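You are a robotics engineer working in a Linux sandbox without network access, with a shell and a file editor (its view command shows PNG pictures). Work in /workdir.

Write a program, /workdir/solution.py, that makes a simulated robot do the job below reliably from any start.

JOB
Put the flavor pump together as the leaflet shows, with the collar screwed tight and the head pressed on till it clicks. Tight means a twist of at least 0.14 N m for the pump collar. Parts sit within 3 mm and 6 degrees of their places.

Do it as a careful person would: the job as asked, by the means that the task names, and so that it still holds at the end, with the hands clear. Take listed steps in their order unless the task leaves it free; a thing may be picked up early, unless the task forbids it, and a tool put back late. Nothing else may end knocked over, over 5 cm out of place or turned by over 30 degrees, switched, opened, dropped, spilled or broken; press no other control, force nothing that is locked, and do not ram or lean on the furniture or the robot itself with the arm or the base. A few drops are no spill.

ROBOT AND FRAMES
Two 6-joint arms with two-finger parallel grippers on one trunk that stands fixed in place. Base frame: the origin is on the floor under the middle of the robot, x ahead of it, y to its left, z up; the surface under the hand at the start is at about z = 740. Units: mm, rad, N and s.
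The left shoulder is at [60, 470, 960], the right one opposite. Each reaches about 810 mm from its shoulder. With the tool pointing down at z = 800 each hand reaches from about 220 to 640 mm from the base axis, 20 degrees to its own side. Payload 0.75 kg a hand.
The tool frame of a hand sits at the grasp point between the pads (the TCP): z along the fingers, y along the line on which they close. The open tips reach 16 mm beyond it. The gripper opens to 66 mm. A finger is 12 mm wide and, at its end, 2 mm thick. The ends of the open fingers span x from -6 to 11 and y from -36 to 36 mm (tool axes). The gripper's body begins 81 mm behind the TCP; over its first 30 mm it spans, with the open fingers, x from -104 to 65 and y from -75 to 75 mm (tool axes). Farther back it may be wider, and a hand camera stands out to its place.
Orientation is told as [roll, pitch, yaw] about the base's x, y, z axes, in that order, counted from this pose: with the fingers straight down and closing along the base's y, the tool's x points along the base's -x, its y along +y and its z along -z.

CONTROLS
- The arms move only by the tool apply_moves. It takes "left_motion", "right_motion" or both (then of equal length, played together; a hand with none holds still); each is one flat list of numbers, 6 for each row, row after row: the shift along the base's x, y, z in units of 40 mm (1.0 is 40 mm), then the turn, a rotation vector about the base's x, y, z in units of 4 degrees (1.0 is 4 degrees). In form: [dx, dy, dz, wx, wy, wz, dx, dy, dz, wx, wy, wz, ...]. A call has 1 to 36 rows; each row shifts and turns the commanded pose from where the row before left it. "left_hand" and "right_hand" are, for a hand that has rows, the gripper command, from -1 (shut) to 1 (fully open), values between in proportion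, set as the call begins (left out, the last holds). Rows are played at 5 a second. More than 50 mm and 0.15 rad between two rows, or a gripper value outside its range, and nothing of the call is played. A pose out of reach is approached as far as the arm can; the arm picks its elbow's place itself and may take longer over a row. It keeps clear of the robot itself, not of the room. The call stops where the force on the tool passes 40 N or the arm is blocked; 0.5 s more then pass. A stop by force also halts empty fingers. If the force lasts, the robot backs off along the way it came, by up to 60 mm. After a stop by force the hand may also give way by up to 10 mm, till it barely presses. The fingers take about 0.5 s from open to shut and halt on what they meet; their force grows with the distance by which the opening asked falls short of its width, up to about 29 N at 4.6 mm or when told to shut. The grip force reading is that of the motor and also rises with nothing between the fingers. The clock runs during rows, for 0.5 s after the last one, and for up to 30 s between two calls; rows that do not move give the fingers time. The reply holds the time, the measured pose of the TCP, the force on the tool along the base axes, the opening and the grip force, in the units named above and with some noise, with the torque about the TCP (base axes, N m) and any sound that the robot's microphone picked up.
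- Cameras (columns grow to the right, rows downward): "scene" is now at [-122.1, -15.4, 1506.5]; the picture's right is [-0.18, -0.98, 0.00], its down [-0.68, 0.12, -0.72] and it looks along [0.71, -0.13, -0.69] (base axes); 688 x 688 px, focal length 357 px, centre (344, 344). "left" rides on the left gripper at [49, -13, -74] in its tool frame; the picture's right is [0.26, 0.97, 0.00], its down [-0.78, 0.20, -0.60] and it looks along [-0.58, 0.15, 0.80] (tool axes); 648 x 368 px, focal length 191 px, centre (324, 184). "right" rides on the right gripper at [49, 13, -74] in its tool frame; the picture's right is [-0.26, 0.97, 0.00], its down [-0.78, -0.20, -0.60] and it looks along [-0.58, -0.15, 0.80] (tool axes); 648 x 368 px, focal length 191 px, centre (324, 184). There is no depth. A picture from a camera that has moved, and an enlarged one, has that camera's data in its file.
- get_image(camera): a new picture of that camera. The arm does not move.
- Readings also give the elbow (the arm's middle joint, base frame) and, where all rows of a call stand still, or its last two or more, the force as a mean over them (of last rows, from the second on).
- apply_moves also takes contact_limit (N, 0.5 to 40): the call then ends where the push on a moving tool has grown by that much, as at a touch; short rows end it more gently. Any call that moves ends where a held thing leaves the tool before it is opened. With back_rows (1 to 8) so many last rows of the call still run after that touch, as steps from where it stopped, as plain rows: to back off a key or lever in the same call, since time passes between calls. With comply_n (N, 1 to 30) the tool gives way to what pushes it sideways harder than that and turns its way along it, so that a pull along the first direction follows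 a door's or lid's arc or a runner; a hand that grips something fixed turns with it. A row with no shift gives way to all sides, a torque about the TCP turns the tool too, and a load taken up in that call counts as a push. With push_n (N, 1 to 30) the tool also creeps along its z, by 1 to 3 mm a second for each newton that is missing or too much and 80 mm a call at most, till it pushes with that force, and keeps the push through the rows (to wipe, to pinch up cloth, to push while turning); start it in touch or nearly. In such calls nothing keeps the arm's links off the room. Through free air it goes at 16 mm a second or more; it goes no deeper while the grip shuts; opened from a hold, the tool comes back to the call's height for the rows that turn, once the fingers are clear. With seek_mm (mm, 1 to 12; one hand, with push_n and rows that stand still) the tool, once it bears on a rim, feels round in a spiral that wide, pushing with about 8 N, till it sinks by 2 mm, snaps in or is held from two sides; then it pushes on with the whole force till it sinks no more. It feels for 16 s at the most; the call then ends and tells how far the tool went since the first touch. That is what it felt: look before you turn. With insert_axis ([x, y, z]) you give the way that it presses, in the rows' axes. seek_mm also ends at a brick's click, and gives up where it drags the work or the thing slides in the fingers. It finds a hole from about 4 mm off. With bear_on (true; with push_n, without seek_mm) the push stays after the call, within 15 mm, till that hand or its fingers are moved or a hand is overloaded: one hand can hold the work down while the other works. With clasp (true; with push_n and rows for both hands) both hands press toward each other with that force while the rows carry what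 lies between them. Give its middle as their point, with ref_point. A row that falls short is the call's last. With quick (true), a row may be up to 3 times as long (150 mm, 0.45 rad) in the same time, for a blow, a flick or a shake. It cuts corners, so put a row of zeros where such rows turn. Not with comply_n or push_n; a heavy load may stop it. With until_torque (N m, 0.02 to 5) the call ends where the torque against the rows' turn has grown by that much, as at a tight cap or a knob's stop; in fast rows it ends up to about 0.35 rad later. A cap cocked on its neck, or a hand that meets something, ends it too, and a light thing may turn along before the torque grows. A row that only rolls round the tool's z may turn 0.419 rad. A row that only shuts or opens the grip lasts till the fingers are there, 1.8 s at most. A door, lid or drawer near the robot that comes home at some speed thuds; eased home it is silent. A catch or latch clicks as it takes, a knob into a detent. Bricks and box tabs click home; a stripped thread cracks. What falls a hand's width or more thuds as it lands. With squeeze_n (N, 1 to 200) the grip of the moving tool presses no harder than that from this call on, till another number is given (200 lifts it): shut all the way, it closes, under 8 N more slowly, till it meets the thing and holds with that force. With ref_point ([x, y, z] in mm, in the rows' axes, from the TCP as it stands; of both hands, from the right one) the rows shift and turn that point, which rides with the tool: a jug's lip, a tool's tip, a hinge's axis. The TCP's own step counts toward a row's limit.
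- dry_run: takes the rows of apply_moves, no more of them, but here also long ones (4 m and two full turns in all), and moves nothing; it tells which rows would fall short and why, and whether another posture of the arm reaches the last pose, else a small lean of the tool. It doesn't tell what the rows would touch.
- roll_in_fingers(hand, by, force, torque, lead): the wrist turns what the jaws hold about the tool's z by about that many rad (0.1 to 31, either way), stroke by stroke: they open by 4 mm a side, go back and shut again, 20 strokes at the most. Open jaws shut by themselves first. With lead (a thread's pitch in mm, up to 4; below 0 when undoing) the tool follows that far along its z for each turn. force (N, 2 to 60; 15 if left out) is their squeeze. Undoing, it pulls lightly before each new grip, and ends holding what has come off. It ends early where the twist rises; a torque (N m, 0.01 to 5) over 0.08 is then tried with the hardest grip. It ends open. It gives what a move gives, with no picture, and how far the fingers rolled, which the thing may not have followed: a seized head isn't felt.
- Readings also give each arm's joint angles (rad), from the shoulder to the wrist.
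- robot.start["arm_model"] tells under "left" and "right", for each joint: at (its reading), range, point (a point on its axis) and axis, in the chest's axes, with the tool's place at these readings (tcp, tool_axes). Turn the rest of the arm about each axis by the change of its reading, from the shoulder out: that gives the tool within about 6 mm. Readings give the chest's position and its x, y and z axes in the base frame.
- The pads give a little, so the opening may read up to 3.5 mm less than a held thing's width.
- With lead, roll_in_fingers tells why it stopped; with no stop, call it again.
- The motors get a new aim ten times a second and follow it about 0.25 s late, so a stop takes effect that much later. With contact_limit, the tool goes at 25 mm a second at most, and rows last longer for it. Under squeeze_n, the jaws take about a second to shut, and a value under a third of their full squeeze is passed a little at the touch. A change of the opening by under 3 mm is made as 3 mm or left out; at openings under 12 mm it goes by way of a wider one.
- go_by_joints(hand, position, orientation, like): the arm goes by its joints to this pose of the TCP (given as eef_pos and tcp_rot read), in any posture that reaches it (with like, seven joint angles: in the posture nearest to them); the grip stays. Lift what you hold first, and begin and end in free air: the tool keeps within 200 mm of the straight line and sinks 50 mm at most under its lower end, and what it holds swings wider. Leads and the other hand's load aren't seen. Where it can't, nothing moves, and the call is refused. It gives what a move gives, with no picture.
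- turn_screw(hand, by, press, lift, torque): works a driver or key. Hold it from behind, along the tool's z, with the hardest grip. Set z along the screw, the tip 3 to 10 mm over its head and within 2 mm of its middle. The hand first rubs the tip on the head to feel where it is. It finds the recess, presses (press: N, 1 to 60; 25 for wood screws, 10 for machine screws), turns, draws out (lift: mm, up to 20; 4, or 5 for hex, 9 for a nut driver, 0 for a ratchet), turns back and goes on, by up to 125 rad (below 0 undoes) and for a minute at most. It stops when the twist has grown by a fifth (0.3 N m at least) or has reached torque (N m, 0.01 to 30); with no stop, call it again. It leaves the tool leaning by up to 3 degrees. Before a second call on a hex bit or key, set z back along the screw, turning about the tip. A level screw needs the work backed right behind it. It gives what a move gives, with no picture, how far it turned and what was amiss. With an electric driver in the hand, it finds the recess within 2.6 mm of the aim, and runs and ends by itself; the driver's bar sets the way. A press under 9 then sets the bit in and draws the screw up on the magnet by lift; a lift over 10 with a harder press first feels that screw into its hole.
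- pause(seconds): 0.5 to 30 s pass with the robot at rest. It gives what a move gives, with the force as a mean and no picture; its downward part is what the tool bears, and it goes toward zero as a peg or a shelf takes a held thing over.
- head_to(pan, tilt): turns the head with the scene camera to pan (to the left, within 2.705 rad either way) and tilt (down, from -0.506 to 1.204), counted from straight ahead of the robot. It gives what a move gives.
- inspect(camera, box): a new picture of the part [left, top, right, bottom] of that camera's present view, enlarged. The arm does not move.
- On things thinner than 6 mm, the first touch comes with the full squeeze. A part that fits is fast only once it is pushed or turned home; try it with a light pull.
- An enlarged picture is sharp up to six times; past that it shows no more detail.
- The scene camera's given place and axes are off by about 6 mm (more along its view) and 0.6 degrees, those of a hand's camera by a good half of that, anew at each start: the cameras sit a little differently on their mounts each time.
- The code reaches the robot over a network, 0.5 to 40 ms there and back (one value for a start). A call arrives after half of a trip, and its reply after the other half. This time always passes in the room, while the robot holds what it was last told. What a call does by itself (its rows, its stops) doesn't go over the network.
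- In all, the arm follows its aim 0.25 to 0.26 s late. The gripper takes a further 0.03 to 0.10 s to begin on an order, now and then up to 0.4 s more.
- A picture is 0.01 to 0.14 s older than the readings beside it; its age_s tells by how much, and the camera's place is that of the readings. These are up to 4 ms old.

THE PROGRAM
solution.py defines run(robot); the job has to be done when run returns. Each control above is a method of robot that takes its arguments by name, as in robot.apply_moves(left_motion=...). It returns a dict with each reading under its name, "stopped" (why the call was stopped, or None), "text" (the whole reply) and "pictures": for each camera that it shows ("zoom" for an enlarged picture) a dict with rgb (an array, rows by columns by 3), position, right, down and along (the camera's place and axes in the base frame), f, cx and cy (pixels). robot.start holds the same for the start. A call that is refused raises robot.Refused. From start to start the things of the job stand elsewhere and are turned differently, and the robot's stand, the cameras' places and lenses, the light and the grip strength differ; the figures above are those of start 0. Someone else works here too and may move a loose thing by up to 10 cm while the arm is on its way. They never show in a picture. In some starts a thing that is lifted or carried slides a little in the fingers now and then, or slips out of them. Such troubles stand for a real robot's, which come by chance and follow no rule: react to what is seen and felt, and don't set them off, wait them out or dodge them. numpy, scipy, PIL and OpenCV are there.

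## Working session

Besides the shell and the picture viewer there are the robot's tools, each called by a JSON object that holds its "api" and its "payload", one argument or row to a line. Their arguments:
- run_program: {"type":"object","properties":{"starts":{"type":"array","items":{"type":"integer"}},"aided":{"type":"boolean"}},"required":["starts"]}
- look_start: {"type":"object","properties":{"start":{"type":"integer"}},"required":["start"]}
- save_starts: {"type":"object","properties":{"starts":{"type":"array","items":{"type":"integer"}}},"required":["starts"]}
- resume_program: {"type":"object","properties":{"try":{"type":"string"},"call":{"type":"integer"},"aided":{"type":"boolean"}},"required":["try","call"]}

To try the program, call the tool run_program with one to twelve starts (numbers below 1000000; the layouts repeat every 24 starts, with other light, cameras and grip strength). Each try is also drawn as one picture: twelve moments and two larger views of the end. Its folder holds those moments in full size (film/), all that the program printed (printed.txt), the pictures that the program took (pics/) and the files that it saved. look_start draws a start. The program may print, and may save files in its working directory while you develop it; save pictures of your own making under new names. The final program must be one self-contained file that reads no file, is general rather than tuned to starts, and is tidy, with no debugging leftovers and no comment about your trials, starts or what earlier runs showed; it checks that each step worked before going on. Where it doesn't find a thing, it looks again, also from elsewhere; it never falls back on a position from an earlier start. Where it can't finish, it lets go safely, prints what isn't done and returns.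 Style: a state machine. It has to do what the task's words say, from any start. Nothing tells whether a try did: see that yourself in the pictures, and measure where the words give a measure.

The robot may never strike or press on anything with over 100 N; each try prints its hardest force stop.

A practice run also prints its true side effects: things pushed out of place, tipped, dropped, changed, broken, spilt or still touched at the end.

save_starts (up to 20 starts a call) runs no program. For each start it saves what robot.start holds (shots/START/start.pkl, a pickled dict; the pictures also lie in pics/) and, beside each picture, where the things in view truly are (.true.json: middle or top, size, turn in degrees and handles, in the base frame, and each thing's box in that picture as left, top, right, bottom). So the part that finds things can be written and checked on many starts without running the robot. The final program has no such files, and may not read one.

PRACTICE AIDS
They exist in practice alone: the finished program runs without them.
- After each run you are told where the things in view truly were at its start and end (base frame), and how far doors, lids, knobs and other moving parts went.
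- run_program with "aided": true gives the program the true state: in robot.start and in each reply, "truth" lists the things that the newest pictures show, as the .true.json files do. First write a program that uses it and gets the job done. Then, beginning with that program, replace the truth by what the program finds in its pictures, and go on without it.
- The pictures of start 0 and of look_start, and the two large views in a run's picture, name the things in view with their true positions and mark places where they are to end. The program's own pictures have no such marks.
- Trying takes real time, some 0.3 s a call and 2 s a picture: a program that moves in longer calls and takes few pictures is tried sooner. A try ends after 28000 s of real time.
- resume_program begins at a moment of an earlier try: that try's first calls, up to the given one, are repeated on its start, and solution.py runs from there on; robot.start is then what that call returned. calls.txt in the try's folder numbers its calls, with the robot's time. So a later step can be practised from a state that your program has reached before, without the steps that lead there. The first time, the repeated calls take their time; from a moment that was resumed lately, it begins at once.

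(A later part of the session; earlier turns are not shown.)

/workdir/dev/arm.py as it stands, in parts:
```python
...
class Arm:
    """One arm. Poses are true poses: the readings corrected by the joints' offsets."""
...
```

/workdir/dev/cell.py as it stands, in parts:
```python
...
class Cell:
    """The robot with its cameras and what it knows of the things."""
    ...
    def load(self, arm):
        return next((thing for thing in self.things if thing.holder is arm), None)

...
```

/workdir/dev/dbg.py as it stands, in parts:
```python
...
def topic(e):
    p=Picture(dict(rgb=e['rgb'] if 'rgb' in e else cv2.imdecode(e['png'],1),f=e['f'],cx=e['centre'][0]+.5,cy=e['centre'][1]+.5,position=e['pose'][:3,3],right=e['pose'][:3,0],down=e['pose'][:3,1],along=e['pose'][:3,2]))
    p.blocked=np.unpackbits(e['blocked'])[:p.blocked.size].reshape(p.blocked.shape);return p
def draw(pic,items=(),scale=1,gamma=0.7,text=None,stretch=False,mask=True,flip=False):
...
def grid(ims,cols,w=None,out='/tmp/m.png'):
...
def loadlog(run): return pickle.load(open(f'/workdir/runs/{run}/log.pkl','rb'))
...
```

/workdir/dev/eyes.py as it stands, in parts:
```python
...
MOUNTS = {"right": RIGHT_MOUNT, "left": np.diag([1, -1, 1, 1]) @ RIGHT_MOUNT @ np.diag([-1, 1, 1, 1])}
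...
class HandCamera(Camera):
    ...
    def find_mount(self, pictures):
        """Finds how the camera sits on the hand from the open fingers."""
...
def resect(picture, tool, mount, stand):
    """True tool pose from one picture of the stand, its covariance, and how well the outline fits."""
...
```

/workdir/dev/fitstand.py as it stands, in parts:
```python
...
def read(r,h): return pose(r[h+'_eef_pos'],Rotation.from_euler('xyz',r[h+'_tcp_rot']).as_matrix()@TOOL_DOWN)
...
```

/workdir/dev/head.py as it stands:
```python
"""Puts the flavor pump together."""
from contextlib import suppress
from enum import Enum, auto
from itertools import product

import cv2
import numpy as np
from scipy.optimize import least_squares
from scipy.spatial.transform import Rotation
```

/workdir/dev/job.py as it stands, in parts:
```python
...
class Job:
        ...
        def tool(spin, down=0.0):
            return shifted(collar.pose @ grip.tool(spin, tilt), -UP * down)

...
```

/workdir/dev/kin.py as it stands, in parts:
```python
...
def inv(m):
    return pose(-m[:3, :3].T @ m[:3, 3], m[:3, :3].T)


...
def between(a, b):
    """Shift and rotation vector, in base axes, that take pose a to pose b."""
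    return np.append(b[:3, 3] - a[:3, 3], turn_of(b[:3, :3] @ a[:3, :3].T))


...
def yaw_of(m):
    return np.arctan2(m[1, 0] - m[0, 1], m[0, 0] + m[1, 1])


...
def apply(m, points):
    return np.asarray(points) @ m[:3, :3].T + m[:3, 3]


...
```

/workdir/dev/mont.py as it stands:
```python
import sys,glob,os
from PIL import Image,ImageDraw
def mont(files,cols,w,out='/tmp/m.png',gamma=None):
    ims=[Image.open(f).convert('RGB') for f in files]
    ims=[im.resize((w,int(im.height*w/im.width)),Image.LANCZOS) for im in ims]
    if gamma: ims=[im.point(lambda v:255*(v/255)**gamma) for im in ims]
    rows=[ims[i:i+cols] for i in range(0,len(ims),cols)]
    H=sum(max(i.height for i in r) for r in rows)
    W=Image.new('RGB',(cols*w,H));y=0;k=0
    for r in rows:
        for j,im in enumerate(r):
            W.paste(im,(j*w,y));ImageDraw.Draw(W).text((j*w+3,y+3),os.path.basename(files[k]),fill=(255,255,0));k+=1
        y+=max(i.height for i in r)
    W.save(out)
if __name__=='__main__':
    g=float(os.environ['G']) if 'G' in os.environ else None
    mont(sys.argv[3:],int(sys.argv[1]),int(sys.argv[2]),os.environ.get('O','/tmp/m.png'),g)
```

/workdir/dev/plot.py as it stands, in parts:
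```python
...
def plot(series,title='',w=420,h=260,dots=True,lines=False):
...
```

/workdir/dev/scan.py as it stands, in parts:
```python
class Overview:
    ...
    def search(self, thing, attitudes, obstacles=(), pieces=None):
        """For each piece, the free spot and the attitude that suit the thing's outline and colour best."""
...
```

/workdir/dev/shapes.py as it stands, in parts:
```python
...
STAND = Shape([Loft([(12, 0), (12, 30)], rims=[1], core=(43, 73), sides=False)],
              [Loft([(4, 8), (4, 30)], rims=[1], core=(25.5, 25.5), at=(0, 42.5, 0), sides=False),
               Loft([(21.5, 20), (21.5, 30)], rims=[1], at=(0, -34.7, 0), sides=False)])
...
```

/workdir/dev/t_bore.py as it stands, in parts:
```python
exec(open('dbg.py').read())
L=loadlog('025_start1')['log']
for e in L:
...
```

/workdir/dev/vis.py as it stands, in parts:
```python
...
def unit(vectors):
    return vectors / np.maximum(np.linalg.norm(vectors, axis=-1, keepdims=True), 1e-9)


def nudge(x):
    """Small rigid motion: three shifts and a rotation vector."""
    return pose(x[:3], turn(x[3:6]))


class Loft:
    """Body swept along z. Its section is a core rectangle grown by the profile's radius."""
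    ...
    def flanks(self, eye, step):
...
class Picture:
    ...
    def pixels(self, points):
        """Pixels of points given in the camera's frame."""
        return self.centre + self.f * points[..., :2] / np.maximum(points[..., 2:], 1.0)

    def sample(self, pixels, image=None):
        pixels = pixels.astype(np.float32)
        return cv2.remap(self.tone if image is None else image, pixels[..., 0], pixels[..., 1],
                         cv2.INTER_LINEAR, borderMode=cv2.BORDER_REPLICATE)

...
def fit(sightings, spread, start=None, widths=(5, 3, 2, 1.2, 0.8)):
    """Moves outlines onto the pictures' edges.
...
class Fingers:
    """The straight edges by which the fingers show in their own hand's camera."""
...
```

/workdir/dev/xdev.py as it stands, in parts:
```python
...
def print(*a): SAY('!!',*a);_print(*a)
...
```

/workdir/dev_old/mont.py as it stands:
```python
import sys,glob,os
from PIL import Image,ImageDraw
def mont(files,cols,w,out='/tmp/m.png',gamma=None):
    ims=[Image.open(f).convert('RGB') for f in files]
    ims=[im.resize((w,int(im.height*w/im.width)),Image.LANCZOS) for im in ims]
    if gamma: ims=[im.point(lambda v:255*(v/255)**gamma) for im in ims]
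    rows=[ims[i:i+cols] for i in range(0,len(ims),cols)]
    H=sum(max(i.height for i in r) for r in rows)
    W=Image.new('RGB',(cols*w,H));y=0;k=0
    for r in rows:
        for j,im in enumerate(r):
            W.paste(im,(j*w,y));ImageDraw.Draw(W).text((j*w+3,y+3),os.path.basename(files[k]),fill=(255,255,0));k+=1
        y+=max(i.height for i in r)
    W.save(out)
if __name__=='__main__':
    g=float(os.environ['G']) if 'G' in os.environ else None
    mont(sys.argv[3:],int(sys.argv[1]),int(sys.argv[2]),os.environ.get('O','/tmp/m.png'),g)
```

View /tmp/m.png

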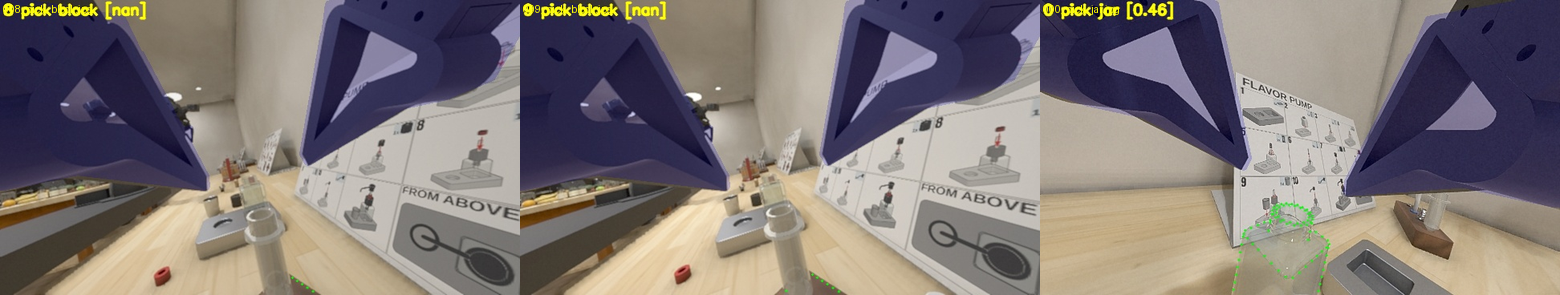

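```bash
cd /workdir/runs; cut -c1-170 026_start35/say.txt | head -32; cat 026_start35/printed.txt | head -20; echo; grep -n -B3 -A1 "go in" 026_start37/say.txt | cut -c1-150 | head -30; grep "sunk" 026_start37/say.txt | head -24
```

```text
CALIBRATE jar call 2 t 1 cpu 0
  calibrated 8 [0.31 0.56 0.22 0.38 0.39 0.72 0.34 1.03] [8.32 1.47] [0.57] [0.03 0.28]
SURVEY jar call 26 t 69 cpu 4
PICK jar call 29 t 69 cpu 9
  plan left 7.25 50.0 [400.  60.]
    0 jar [0.49] [-0.4 -1.2  0.1  0.  -0.2  1.4]
    1 jar [0.52 0.39] [-0.8  0.3  0.3  0.  -0.4  0.8]
  gripped [0.63 0.19 0.05] 34.8
  stop left stopped in row 7 (left hand): the held thing left the tool; the commanded pose is now the measured one  [673.52 111.12 886.54] 0.0
!! Setback: the left arm was stopped
RECOVER jar call 62 t 120 cpu 15
SURVEY jar call 65 t 123 cpu 15
CHECK jar call 90 t 180 cpu 20
    3 jar [0.2  0.77 0.16 0.77] [-2.3  0.   1.8 -1.5 -0.5 -0.5] [ 0.1 -0.1  0.4 -0.  -0.1  0.1]
!! Setback: the jar isn't in its place
   truth jar [574.0, 116.0, 777.0] [738.0, 817.0] -92.0 90 @ 97
RECOVER jar call 97 t 198 cpu 21
SURVEY jar call 99 t 200 cpu 21
PICK jar call 126 t 263 cpu 26
  plan left 2.4 35.0 [340. 120.]
    4 jar [0.17] [-0.2 -2.2 -0.2  0.1 -0.4 -2.1]
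!! Setback: the jar isn't where it was
RECOVER jar call 130 t 278 cpu 32
SURVEY jar call 132 t 280 cpu 32
PICK jar call 157 t 335 cpu 34
  plan left 2.4 35.0 [340. 120.]
    5 jar [0.18] [-3.7 -0.9  0.6  0.7  0.1  1.5]
!! Setback: the jar isn't where it was
RECOVER jar call 161 t 348 cpu 41
SURVEY jar call 163 t 350 cpu 41
  found jar 1.06 [580.82 111.03 740.  ] 19.11
PICK jar call 188 t 406 cpu 46
Setback: the left arm was stopped
Setback: the jar isn't in its place
Setback: the jar isn't where it was
Setback: the jar isn't where it was
Setback: the jar isn't where it was
Setback: the jar isn't where it was
Setback: the jar isn't where it was
Setback: the jar isn't where it was
Not done: jar into the square pocket; barrel into the jar; ball into the barrel; spring into the barrel; plunger into the barrel; collar screwed on; dose ring onto the stem; cup into the round pocket; head pressed on

24-  sunk 1.73 [-1.   -0.99] 3.91 35.4
25-    15 jar [0.43 0.08 0.3  0.65] [-0.3 -0.  -0.1  0.1 -0.5 -0.1] [ 0.6  0.1 -0.4  0.2 -0.1  0. ]
26-  sunk 3.36 [-0.6   4.87] 5.1 35.4
27:!! Setback: the jar doesn't go in
28-RECOVER jar call 249 t 340 cpu 16
--
41-  sunk 2.99 [-2.08 -0.48] 6.06 35.4
42-    29 jar [0.36 0.09 0.38 0.66] [-0.1  0.1 -0.7 -0.5  0.1  0. ] [-1.3  1.3  1.5 -0.1 -0.1 -0.1]
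43-  sunk 5.89 [-2.51  3.06] 4.99 35.4
44:!! Setback: the jar doesn't go in
45-RECOVER jar call 419 t 522 cpu 21
--
58-  sunk -1.41 [-0.94  0.55] 4.06 35.4
59-    43 jar [0.4  0.43 0.34 0.65] [ 0.5  0.2 -0.1 -0.5  1.1 -0.7] [-1.3  0.1  0.9 -0.1  0.   0. ]
60-  sunk 0.1 [-1.51  2.5 ] 5.03 35.2
61:!! Setback: the jar doesn't go in
62-RECOVER jar call 600 t 714 cpu 26
  sunk 8.52 [-2.89  2.55] 5.17 35.5
  sunk 6.8 [-1.42  2.66] 3.82 35.5
  sunk 3.92 [0.28 3.64] 3.64 35.5
  sunk 3.33 [1.27 2.56] 3.54 35.4
  sunk 1.73 [-1.   -0.99] 3.91 35.4
  sunk 3.36 [-0.6   4.87] 5.1 35.4
  sunk 4.09 [-0.7   1.99] 3.74 35.4
  sunk 2.85 [-1.62  0.22] 4.28 35.4
  sunk 3.25 [-2.2  0.1] 4.02 35.4
  sunk 4.81 [1.92 3.78] 6.51 35.4
  sunk 2.99 [-2.08 -0.48] 6.06 35.4
  sunk 5.89 [-2.51  3.06] 4.99 35.4
  sunk 3.88 [-2.92  3.04] 4.34 35.4
  sunk 3.3 [-1.24  1.76] 4.68 35.4
  sunk 2.64 [-1.75  2.94] 5.14 35.4
  sunk 3.88 [1.96 3.57] 5.62 35.4
  sunk -1.41 [-0.94  0.55] 4.06 35.4
  sunk 0.1 [-1.51  2.5 ] 5.03 35.2
  sunk 19.78 [-3.83  2.45] 7.26 35.2
  sunk 36.5 [-1.3 -1.6] 5.16 23.8
  sunk 90.59 [-0.58 -1.72] 5.27 23.8
  sunk 0.75 [ 0.01 -0.19] 1.67 10.2
  sunk 14.14 [ 0.31 -0.04] 3.99 15.8
  sunk 19.54 [-1.33 -1.07] 3.94 8.5
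```

```bash
cd /workdir/runs; sed -n 1,26p 026_start37/say.txt | cut -c1-170; cd /workdir; python3 dev/mont.py 3 520 runs/026_start37/v/00[2-7]*.jpg
```

```text
CALIBRATE jar call 2 t 1 cpu 0
  calibrated 8 [2.59 4.66 2.28 2.63 0.51 0.16 0.3  0.38] [-6.17 21.15] [0.73] [0.03 0.12]
!! Setback: the views of the stand don't agree
RECOVER jar call 26 t 71 cpu 5
CALIBRATE jar call 28 t 73 cpu 5
  calibrated 8 [2.21 3.06 1.69 1.87 0.46 0.13 0.42 0.43] [-3.92 19.06] [0.73] [0.03 0.08]
SURVEY jar call 50 t 130 cpu 7
PICK jar call 53 t 130 cpu 11
  plan left 6.27 50.0 
    0 jar [0.49] [-0.8 -9.2  1.3 -0.2 -0.2  0.2]
    1 jar [0.46 0.45] [-1.2  0.   0.5 -0.1 -0.2  0.8]
  gripped [ 0.05  0.29 -1.55] 35.5
INSERT jar call 89 t 179 cpu 12
    3 jar [0.36 0.16 0.42 0.68] [ 0.4  0.7  0.3  1.4  0.2 -1.9] [-0.   0.2  1.6 -0.1  0.  -0. ]
    5 jar [0.32 0.14 0.34 0.69] [ 0.2  0.5  0.2  0.5 -0.1 -1.3] [ 0.5  0.5 -0.3 -0.1  0.1 -0.1]
  sunk 8.52 [-2.89  2.55] 5.17 35.5
    7 jar [0.39 0.13 0.35 0.7 ] [ 0.7 -0.1 -0.2 -1.  -0.2 -2.1] [ 0.8  0.9 -0.8 -0.1 -0.1 -0.1]
  sunk 6.8 [-1.42  2.66] 3.82 35.5
    9 jar [0.46 0.14 0.32 0.69] [-0.6  0.1  0.1 -0.2  1.2 -0.9] [ 0.3 -0.4 -0.  -0.1 -0.1 -0. ]
  sunk 3.92 [0.28 3.64] 3.64 35.5
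    11 jar [0.42 0.13 0.31 0.68] [ 0.3  0.   0.3 -0.3  1.3 -0.5] [ 0.1  0.1 -0.6 -0.1  0.  -0. ]
  sunk 3.33 [1.27 2.56] 3.54 35.4
    13 jar [0.45 0.15 0.45 0.67] [-0.1  0.3 -0.4 -0.9  0.4 -0.4] [-0.7 -0.   1.3 -0.   0.2 -0. ]
  sunk 1.73 [-1.   -0.99] 3.91 35.4
    15 jar [0.43 0.08 0.3  0.65] [-0.3 -0.  -0.1  0.1 -0.5 -0.1] [ 0.6  0.1 -0.4  0.2 -0.1  0. ]
  sunk 3.36 [-0.6   4.87] 5.1 35.4
```

View /tmp/m.png

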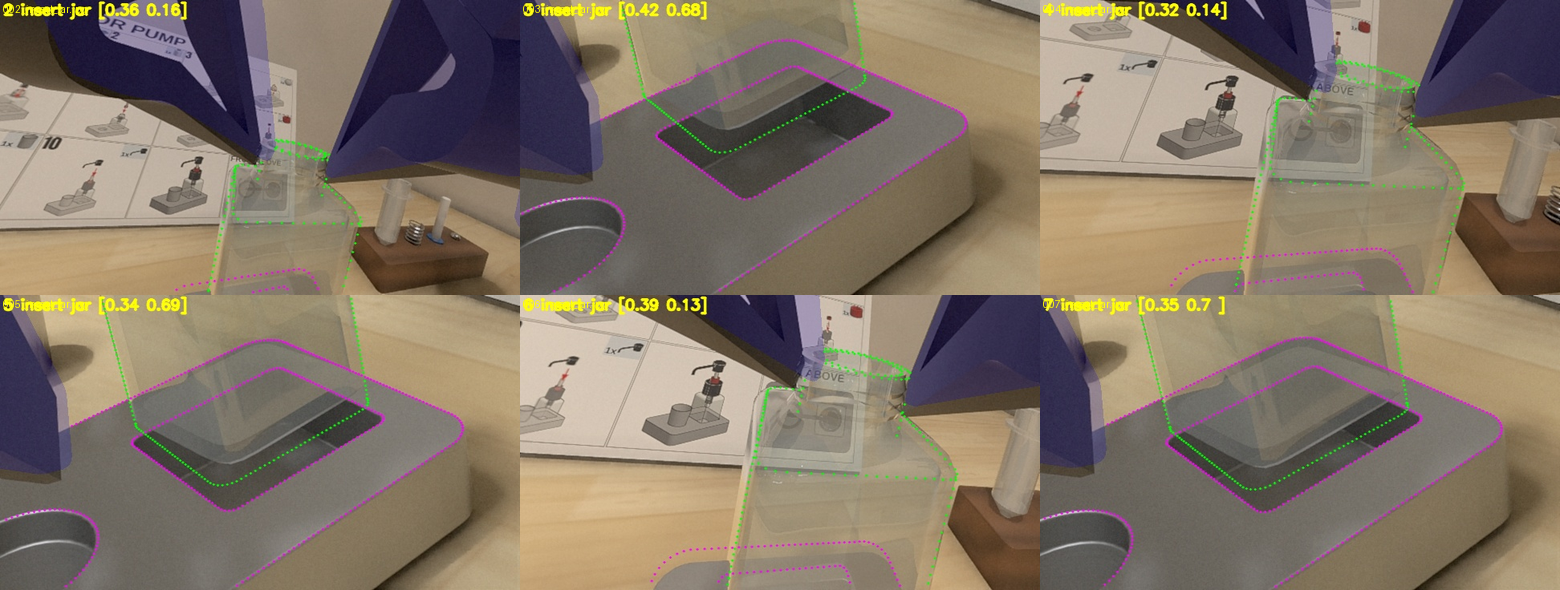

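```bash
cd /workdir; ls runs/026_start37/pics | head -50 | grep png | tr '\n' ' '; cat runs/026_start37/pics/012_left.json; head -40 runs/026_start37/calls.txt | cut -c1-140; python3 - <<'E'
exec(open('/workdir/dev/dbg.py').read())
for s in (24,29,30,32,33,34,35,36,37):
    L=loadlog(f'026_start{s}')
    f=sorted(glob.glob(f'runs/026_start{s}/ck/*.pkl'),key=lambda p:int(os.path.basename(p)[:-4]))[-1]
    c=pickle.load(open(f,'rb'))
    print(s,np.array([r[2] for r in L['ratings'] if r[1]=='resect'])[-8:],*[np.degrees(a['offsets']).round(1) for a in c['arms']],*[between(MOUNTS[k],m)[:3].round(1) for k,m in zip(('left','right'),c['mounts'])])
E
```

```text
000_left.png 000_right.png 000_scene.png 006_zoom.png 007_zoom.png 008_zoom.png 011_left.png 013_left.png 016_left.png 019_left.png 023_right.png 026_right.png 029_right.png 032_right.png 034_zoom.png 038_zoom.png 039_zoom.png 040_zoom.png 043_left.png 045_left.png 048_left.png 051_left.png 055_right.png 058_right.png 061_right.png 1 0.8 s go_by_joints
2 1.5 s go_by_joints
3 8.3 s apply_moves
4 11.9 s apply_moves
5 11.9 s inspect
6 12.1 s inspect
7 12.3 s inspect
8 19.8 s apply_moves
9 19.9 s get_image
10 23.6 s apply_moves
11 23.6 s get_image
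12 30.2 s apply_moves
13 30.3 s get_image
14 37.2 s apply_moves
15 37.3 s get_image
16 42.5 s apply_moves
17 47.0 s apply_moves
18 47.0 s get_image
19 51.2 s apply_moves
20 51.3 s get_image
21 59.0 s apply_moves
22 59.0 s get_image
23 66.2 s apply_moves
24 66.2 s get_image
25 71.0 s apply_moves
26 71.9 s inspect
27 72.7 s go_by_joints
28 73.5 s go_by_joints
29 73.5 s inspect
30 73.7 s inspect
31 73.8 s inspect
32 79.3 s apply_moves
33 79.4 s get_image
34 83.1 s apply_moves
35 83.2 s get_image
36 89.8 s apply_moves
37 89.8 s get_image
38 96.7 s apply_moves
39 96.7 s get_image
40 101.9 s apply_moves
24 [0.85 0.84 0.86 0.84 0.8  0.8  0.81 0.78] [-1.4 -0.4  0.1  5.7 -0.2  3.9] [-1.1 -0.3 -0.   1.4  2.8 -1.4] [-4.9 -2.5  2.2] [ 0.3 -1.7  1.5]
29 [0.83 0.81 0.82 0.8  0.83 0.81 0.82 0.77] [ 1.3  0.2 -0.1 -1.3 -1.   1.6] [ 0.2 -0.   0.3 -2.3  1.3 -0.3] [ 1.  -1.  -3.4] [-2.6  2.7  1.6]
30 [0.85 0.84 0.87 0.84 0.76 0.75 0.77 0.74] [ 0.2 -0.   0.2 -0.9  0.8  2.4] [-1.5 -0.4  0.2  3.8  1.1  0.1] [ 2.5 -0.5 -3.2] [ 3.1 -0.7 -2.7]
32 [0.83 0.85 0.85 0.85 0.82 0.8  0.8  0.75] [ 0.   0.1 -0.   0.7  0.3 -1.7] [ 0.3 -0.  -0.1 -1.   0.9  2.9] [-1.3  0.5 -3.4] [1.7 0.4 2.3]
33 [0.81 0.77 0.78 0.78 0.78 0.78 0.76 0.77] [ 1.1  0.3  0.  -4.8  1.4 -2. ] [ 2.8  0.3 -0.4 -5.5 -1.1  0.4] [ 3.4 -1.4  2.1] [-2.1 -1.   5.8]
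34 [0.85 0.83 0.87 0.83 0.83 0.82 0.83 0.85] [ 1.1 -0.3  0.5 -3.1  0.8 -0.4] [-0.2 -0.1  0.   1.5  1.  -3.4] [ 0.1  2.  -4.9] [-4.  -2.3  0.6]
35 [0.81 0.82 0.81 0.81 0.83 0.81 0.83 0.7 ] [-0.   0.  -0.2  0.7 -2.8  2.2] [-0.2  0.1 -0.3 -0.1 -1.7 -1.4] [-3.   1.1 -2.8] [ 0.1  0.1 -3.5]
36 [0.78 0.78 0.81 0.76 0.79 0.8  0.78 0.79] [ 0.9  0.1 -0.1 -1.4 -0.6 -0.2] [-0.9 -0.1  0.   0.9  1.3 -4.4] [-1.9  0.9  3.2] [ 1.8 -4.8 -2.6]
37 [0.76 0.81 0.84 0.8  0.8  0.81 0.79 0.81] [-0.6  0.  -0.5  2.4  1.9 -1. ] [ 2.5  0.  -0.  -3.5 -0.8 -1.2] [-3.2  2.8  0.8] [ 2.4 -1.2 -0.9]cat: runs/026_start37/pics/012_left.json: No such file or directory
```

```bash
cd /workdir; cat runs/026_start37/pics/011_left.json; cat > dev/t_cal.py <<'E'
exec(open('/workdir/dev/dbg.py').read())
def filepic(f):
    j=json.load(open(f[:-4]+'.json'));j=j.get('camera',j)
    return Picture(dict(j,rgb=np.array(Image.open(f).convert('RGB'))))
class R:
    class Refused(Exception): pass
def cellof(run):
    r=R();r.start=pickle.load(open(f'/workdir/runs/{run}/start.pkl','rb'));_a=Arm.anchor;Arm.anchor=lambda s:None;c=Cell(r);Arm.anchor=_a;return c
def calpics(run,k=0):
    L=loadlog(run);calls=[l.split() for l in open(f'/workdir/runs/{run}/calls.txt')];gi=[int(c[0]) for c in calls if c[3]=='get_image'][8*k:8*k+8]
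    fs=[f for f in sorted(glob.glob(f'/workdir/runs/{run}/pics/*.png')) if re.search('_(left|right)',f) and '000_' not in f][8*k:8*k+8];out=[]
    for n,f in zip(gi,fs):
        p=filepic(f);pl=[x for x in L['plays'] if x['n']<n][-1];p.joints=pl['q'];p.side=pl['side'];assert p.side in f;out.append(p)
    return out
E
python3 - <<'E'
exec(open('/workdir/dev/t_cal.py').read())
run='026_start37';c=cellof(run);P=calpics(run,1);ck=pickle.load(open(f'runs/{run}/ck/50.pkl','rb'))
stand=ck['things'][0][0];print(stand[:3,3],np.degrees(yaw_of(stand)))
arm=c.arms[0];cam=c.cameras[arm];print(cam.find_mount(P[:4]),between(MOUNTS['left'],cam.mount)*[1,1,1,57,57,57]);arm.offsets=ck['arms'][0]['offsets'];ims=[]
for p in P[:4]:
    t,cov,sh=resect(p,arm.tool(p.joints),cam.mount,stand);print(p.joints,sh,between(arm.tool(p.joints),t)*[1,1,1,57,57,57],np.sqrt(np.diag(cov))*[1,1,1,57,57,57])
    ims.append(draw(p,[(STAND,inv(t@cam.mount)@stand),(Fingers(66),inv(cam.mount),(255,255,0))],1.2,mask=False,flip=True))
grid(ims,2)
E
```

```text
{"position": [400.2, 27.9, 972.1], "right": [0.6004, 0.7943, -0.0933], "down": [0.4763, -0.2614, 0.8395], "along": [0.6424, -0.5485, -0.5353], "f": 190.7, "cx": 324.0, "cy": 184.0, "age_s": 0.044}[490.63 -46.14 740.  ] -95.04207112523163
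0.2996123334816174 [-3.19  2.81  0.76 -0.16 -0.33 -0.14]
[ 0.9   0.8   0.84 -0.04  1.1   0.01] 0.7645490206214226 [-0.06 -0.07 -3.01 -0.59 -0.25  0.04] [2.48 2.06 0.95 0.69 0.89 0.36]
[ 1.1   0.86  0.77 -0.46  1.17  1.  ] 0.8083069728418625 [ 4.08  2.34 -1.84 -0.15  0.19 -0.24] [1.6  2.94 1.2  0.92 0.53 0.59]
[ 0.71  0.77  0.96  0.4   1.02 -0.92] 0.8369213144696119 [-4.48  1.02 -1.19 -0.69 -0.66  0.55] [1.71 2.37 0.83 0.76 0.6  0.3 ]
[ 0.96  0.32  1.75 -0.32  0.36  0.39] 0.7946843811341687 [-1.83 -0.03  1.01 -0.44 -0.36  0.29] [2.98 2.21 2.15 0.6  0.85 0.48]
```

View /tmp/m.png

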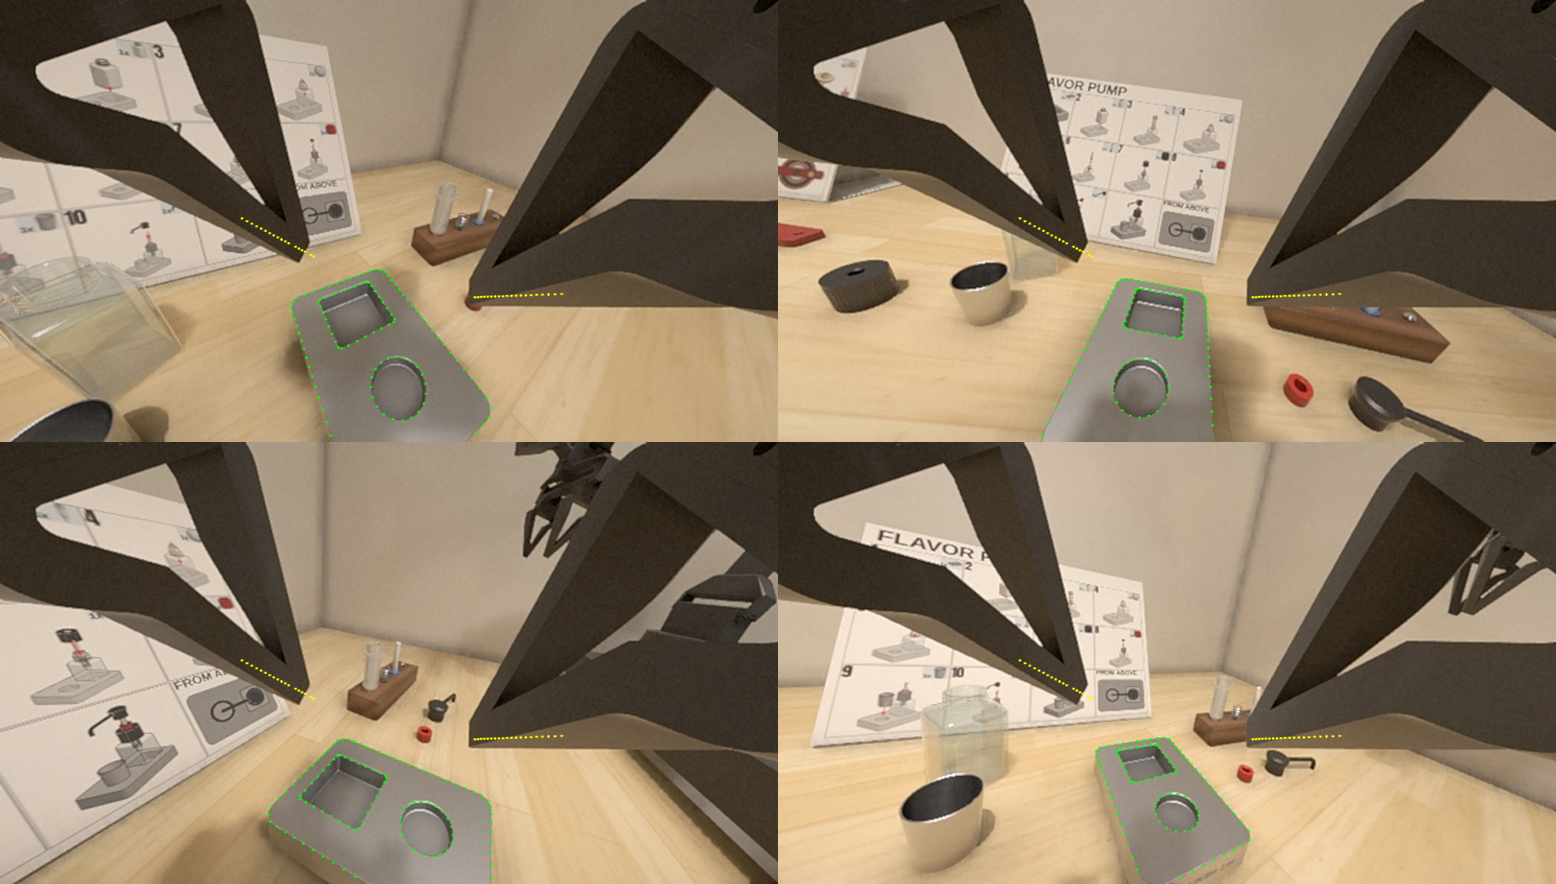

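```bash
cd /workdir; nproc; python3 - <<'E'
exec(open('/workdir/dev/t_cal.py').read())
from multiprocessing import Pool
def one(run):
    P=calpics(run,0);out=[]
    for side,pics in(('left',P[:4]),('right',P[4:])):
        fingers=Fingers(66);nominal=MOUNTS[side];sp=[2,2,3.5,.005,.005,.005]
        sg=lambda x:[(p,fingers,inv(nominal@nudge(x))) for p in pics]
        x0,_,s0=fit(sg,sp,widths=(6,4,2,1.2,.8));t=time.time()
        res=[fit(lambda x:sg(x)[:2],sp,np.array([a,b,c,0,0,0.]),widths=(4,2,1.2)) for a,b,c in product((-3,0,3),(-3,0,3),(-4,4))]
        good=sum(r[2].mean()>0.9*max(q[2].mean() for q in res) for r in res)
        x,_,s=fit(sg,sp,max(res,key=lambda r:r[2].mean())[0],widths=(2,1.2,.8))
        out.append(f'{run} {side} old {s0.mean():.2f} {x0[:3]} new {s.mean():.2f} {x[:3]} {np.degrees(x[3:])} good {good} {time.time()-t:.1f}s')
    return '\n'.join(out)
with Pool(4) as p: print('\n'.join(p.map(one,[f'026_start{s}' for s in (24,27,28,29,30,31,32,33,34,35,36,37)])))
E
```

```text
2
026_start24 left old 0.94 [-3.68  1.9   4.33] new 0.94 [-3.68  1.9   4.33] [-0.08 -0.02 -0.14] good 8 0.1s
026_start24 right old 0.92 [-1.72 -0.75  1.44] new 0.92 [-1.72 -0.75  1.43] [-0.05 -0.06  0.2 ] good 17 0.3s
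026_start27 left old 0.88 [-2.75  2.16  3.51] new 0.88 [-2.75  2.16  3.52] [-0.02  0.27 -0.13] good 12 0.3s
026_start27 right old 0.92 [ 1.6  -3.7   7.13] new 0.92 [ 1.6  -3.69  7.13] [ 0.32 -0.11 -0.23] good 8 0.3s
026_start28 left old 0.91 [-0.07  0.42  0.79] new 0.91 [-0.07  0.42  0.79] [0.14 0.17 0.1 ] good 14 0.3s
026_start28 right old 0.90 [-1.53  0.22  7.1 ] new 0.90 [-1.53  0.22  7.1 ] [-0.12 -0.18  0.1 ] good 13 0.3s
026_start29 left old 0.89 [-0.7   0.99 -3.29] new 0.89 [-0.7   0.99 -3.29] [0.08 0.07 0.04] good 13 0.3s
026_start29 right old 0.94 [3.23 0.46 2.55] new 0.94 [3.23 0.46 2.55] [-0.11 -0.26  0.12] good 11 0.3s
026_start30 left old 0.92 [ 0.14 -0.18 -3.93] new 0.92 [ 0.14 -0.18 -3.93] [ 0.04  0.08 -0.02] good 12 0.2s
026_start30 right old 0.91 [-1.44 -0.62 -3.69] new 0.91 [-1.44 -0.62 -3.69] [-0.04 -0.15 -0.16] good 9 0.3s
026_start31 left old 0.92 [ 1.78  2.26 -0.63] new 0.92 [ 1.78  2.26 -0.63] [-0.03  0.24  0.01] good 9 0.3s
026_start31 right old 0.93 [-2.09 -0.46  3.98] new 0.93 [-2.09 -0.46  3.98] [ 0.04 -0.18  0.3 ] good 12 0.3s
026_start32 left old 0.94 [ 0.12  3.11 -1.68] new 0.94 [ 0.12  3.11 -1.68] [-0.12 -0.09  0.21] good 13 0.3s
026_start32 right old 0.92 [-0.1  -2.85  0.99] new 0.92 [-0.1  -2.85  0.99] [-0.   -0.12  0.12] good 15 0.3s
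026_start33 left old 0.93 [-0.52 -4.21 -0.5 ] new 0.93 [-0.52 -4.21 -0.5 ] [0.24 0.12 0.27] good 8 0.3s
026_start33 right old 0.92 [-0.48 -1.62  5.99] new 0.92 [-0.48 -1.62  5.99] [ 0.01 -0.18  0.25] good 15 0.3s
026_start34 left old 0.91 [ 1.91  3.26 -3.68] new 0.91 [ 1.91  3.26 -3.68] [ 0.   -0.03 -0.05] good 7 0.3s
026_start34 right old 0.91 [-1.17  3.21  3.19] new 0.91 [-1.17  3.21  3.19] [ 0.06 -0.19  0.26] good 7 0.3s
026_start35 left old 0.91 [ 0.25  4.2  -0.16] new 0.91 [ 0.25  4.2  -0.16] [ 0.08  0.28 -0.04] good 7 0.3s
026_start35 right old 0.94 [ 0.08  1.94 -2.74] new 0.94 [ 0.08  1.93 -2.74] [-0.03 -0.07  0.03] good 11 0.2s
026_start36 left old 0.90 [ 0.4  -0.21  3.8 ] new 0.90 [ 0.4  -0.21  3.8 ] [-0.01  0.34  0.17] good 14 0.3s
026_start36 right old 0.91 [-5.1   1.15 -2.45] new 0.91 [-5.1   1.15 -2.45] [-0.14 -0.1   0.07] good 3 0.1s
026_start37 left old 0.31 [2.77 2.1  1.6 ] new 0.90 [-2.19  3.38 11.62] [-0.2  -0.01  0.44] good 2 0.3s
026_start37 right old 0.93 [-1.74 -1.09 -1.9 ] new 0.93 [-1.74 -1.09 -1.9 ] [-0.16 -0.16  0.  ] good 12 0.1s
```

```bash
cd /workdir/runs; sed -n 4,22p 026_start30/say.txt | cut -c1-170; grep sunk 026_start30/say.txt | tr '\n' ';' | cut -c1-1200; cd /workdir; python3 dev/mont.py 2 640 runs/026_start30/v/00[4-7]*.jpg
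```

```text
PICK jar call 29 t 71 cpu 9
  plan left 6.58 50.0 
    0 jar [0.56] [-1.4 -1.4 -0.5 -0.1 -0.3  1.7]
    1 jar [0.56 0.43] [-0.2  0.3  0.4 -0.2 -0.7  0.8]
  gripped [0.35 0.09 0.66] 34.3
INSERT jar call 63 t 117 cpu 10
    3 jar [0.39 0.65 0.45 0.61] [ 2.4  1.1 -0.1  0.5  2.   2.2] [-1.2 -0.1 -0.1 -0.1  0.1  0.1]
    5 jar [0.41 0.64 0.39 0.63] [-0.7  0.7 -0.1 -0.4 -1.   0.9] [ 0.2  0.4 -0.4  0.1  0.   0. ]
  sunk 0.81 [-1.11  2.65] 4.55 34.3
    7 jar [0.42 0.61 0.37 0.62] [ 0.2  0.1 -0.1 -0.  -0.3  0.1] [ 0.3 -0.3  0.4  0.1  0.1 -0.1]
  sunk 0.76 [-0.8   1.95] 3.58 34.3
    9 jar [0.43 0.64 0.35 0.65] [-0.   0.1  0.1 -0.1  0.   0.1] [ 0.1  0.  -0.2 -0.1 -0.2 -0. ]
  sunk 1.34 [-2.06  1.86] 3.67 34.3
    11 jar [0.44 0.67 0.43 0.63] [-0.5 -0.   0.1 -0.1 -0.6 -0.5] [-0.5  0.4  0.2 -0.1  0.   0. ]
  sunk 0.41 [0.63 2.2 ] 4.99 34.3
    13 jar [0.45 0.67 0.38 0.63] [ 0.1 -0.1  0.1  0.1  0.3 -0.3] [-0.2 -0.2 -0.1  0.1 -0.1  0. ]
  sunk 0.85 [0.   1.43] 4.3 34.3
    15 jar [0.46 0.64 0.31 0.65] [-0.3  0.1 -0.  -0.1 -0.2  0.1] [ 0.8  0.1 -0.2 -0.1  0.1 -0.1]
  sunk 1.2 [-1.57  2.  ] 4.33 34.3
  sunk 0.81 [-1.11  2.65] 4.55 34.3;  sunk 0.76 [-0.8   1.95] 3.58 34.3;  sunk 1.34 [-2.06  1.86] 3.67 34.3;  sunk 0.41 [0.63 2.2 ] 4.99 34.3;  sunk 0.85 [0.   1.43] 4.3 34.3;  sunk 1.2 [-1.57  2.  ] 4.33 34.3;  sunk 0.64 [-0.61  1.16] 3.88 34.3;  sunk -0.51 [-1.5   3.15] 5.69 34.3;  sunk -0.8 [-1.05  1.47] 3.5 34.3;  sunk -0.1 [-0.2   0.85] 5.92 34.3;  sunk -0.72 [-0.94  1.16] 4.67 34.3;  sunk 0.86 [-1.1   2.51] 4.27 34.3;  sunk -1.22 [-1.    1.24] 4.2 34.3;  sunk -0.35 [-1.92  0.25] 4.2 34.3;  sunk -2.68 [-1.79  1.69] 3.51 34.3;  sunk -0.53 [-0.38  2.22] 6.95 34.3;  sunk -1.87 [-1.86 -0.09] 3.76 34.3;  sunk -0.62 [-0.31  5.01] 5.54 34.3;  sunk 20.37 [-1.39  2.47] 6.47 34.3;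  sunk 50.15 [-0.   -1.62] 3.93 23.8;  sunk 0.33 [ 0.11 -0.02] 1.11 10.1;  sunk 13.63 [-0.18 -0.92] 5.68 15.7;  sunk 19.34 [-0.84 -0.75] 4.42 8.4;  sunk 45.6 [0.17 1.42] 4.86 42.3;  sunk 49.23 [-0.43 -0.71] 3.72 19.9;  sunk 8.35 [-0.97 -0.84] 3.67 43.0;  sunk 5.05 [-0.97 -0.8 ] 5.57 30.8;
```

View /tmp/m.png

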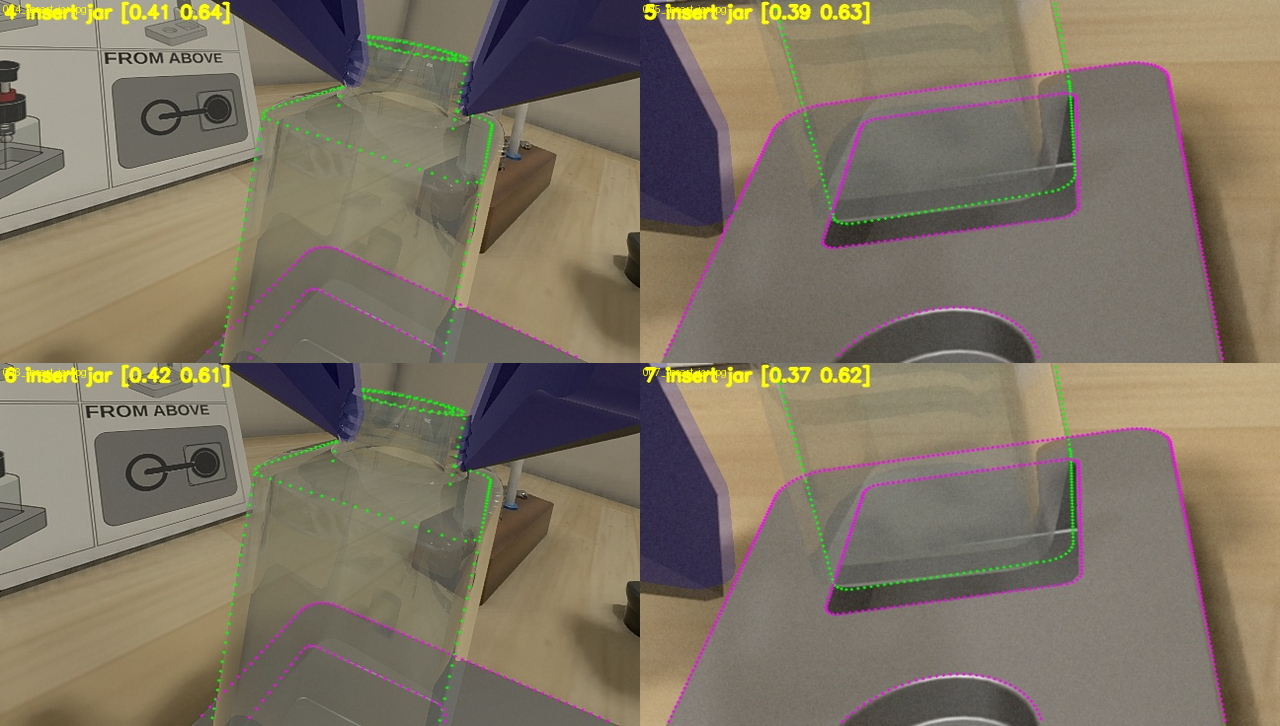

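```bash
cd /workdir; python3 - <<'E'
exec(open('/workdir/dev/dbg.py').read())
L=loadlog('026_start30')['log'];E={e['n']:e for e in L if 'n' in e}
ims=[draw(topic(E[n]),[],1.25,1.0,stretch=20,mask=False,flip=True) for n in (4,5,0,1)]
grid(ims,2)
E
```

```text
(no output)
```

View /tmp/m.png

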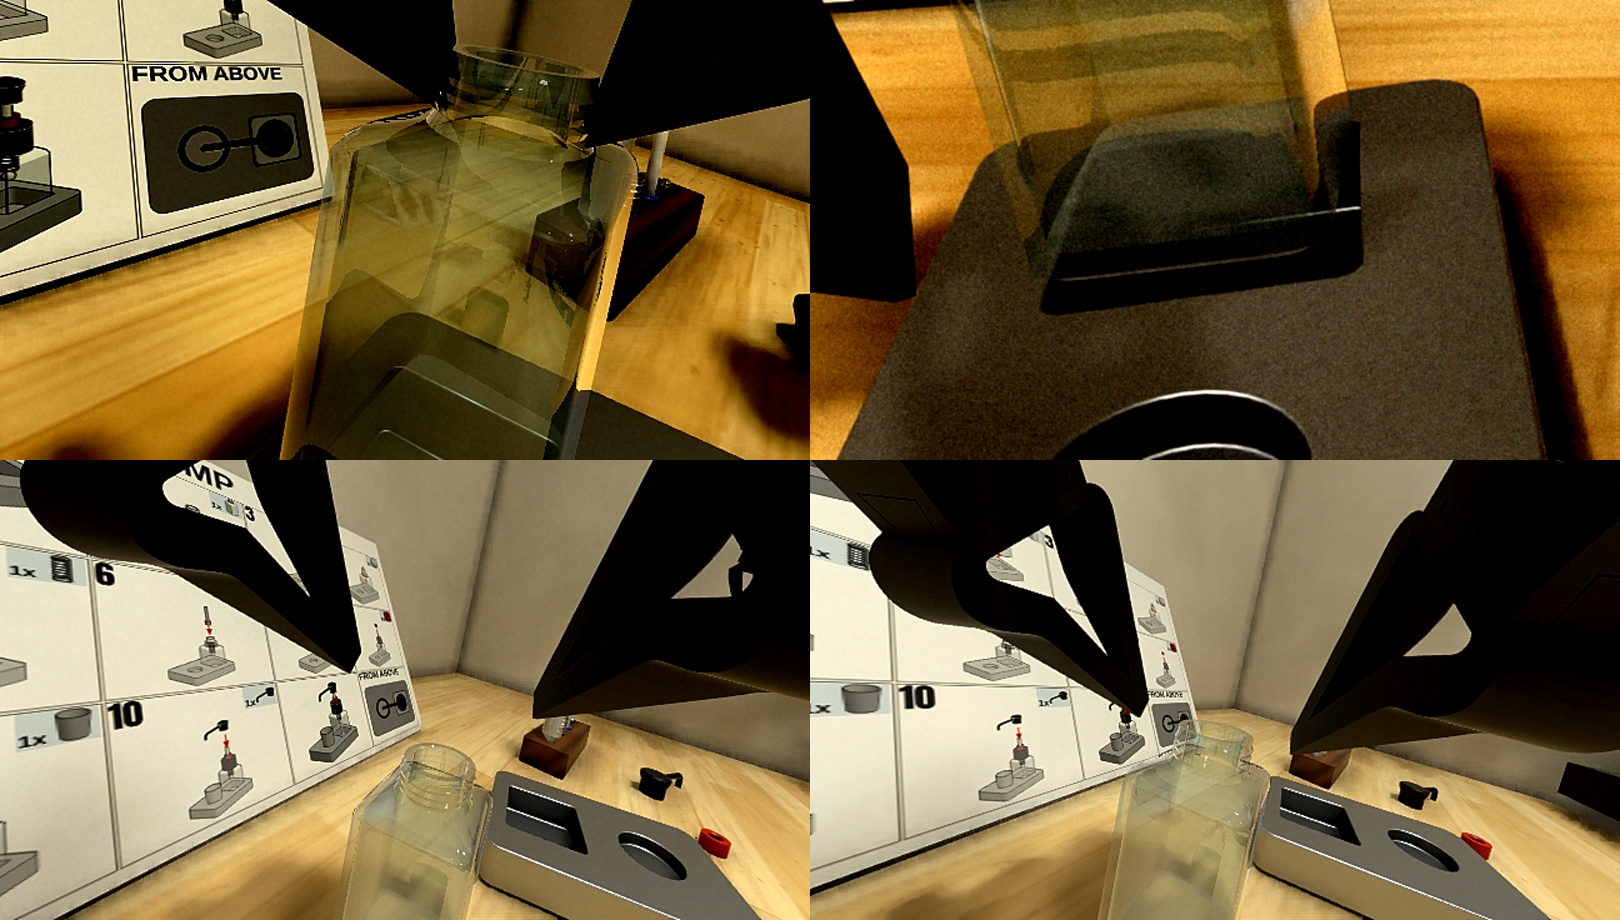

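```bash
cd /workdir; python3 - <<'E'
exec(open('/workdir/dev/dbg.py').read())
import matplotlib;matplotlib.use('Agg');import matplotlib.pyplot as plt
runs=['025_start1','025_start2']+[f'026_start{s}' for s in (24,29,32,33,34,36,30)]
fig,ax=plt.subplots(len(runs),4,figsize=(15,10),sharex=True)
for r,run in enumerate(runs):
    L=loadlog(run)['log'];E=[e for e in L if e['tag']=='insert jar'][2:4]
    for k,e in enumerate(E):
        p=topic(e);F=e['frames'][0];eye=inv(F)[:3,3]
        body=Loft([(6,8),(6,72)],core=(22,22))
        fl=list(body.flanks(eye,2))
        for j,(pts,tan) in enumerate(fl[:2]):
            out=unit(np.cross(tan,eye-pts));out*=np.sign((out*pts*[1,1,0]).sum(1))[:,None]
            o=np.arange(-8,5,0.1);px=p.pixels(apply(F,pts[:,None]+o[:,None]*out[:,None]))
            ok=((px>2)&(px<p.size-3)).all((1,2))
            if ok.sum()<4: continue
            t=p.sample(px[ok]);g=np.gradient(t,axis=1)
            ax[r,2*k+j].plot(o,np.median(g[...,0],0)*100);ax[r,2*k+j].plot(o,np.median(g[...,1]+g[...,2],0)*300);ax[r,2*k+j].grid(True)
    ax[r,0].set_ylabel(run[-7:])
plt.tight_layout(pad=0.3);plt.savefig('/tmp/m.png',dpi=90)
E
```

```text
Traceback (most recent call last):
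  File "<stdin>", line 2, in <module>
ModuleNotFoundError: No module named 'matplotlib'
```

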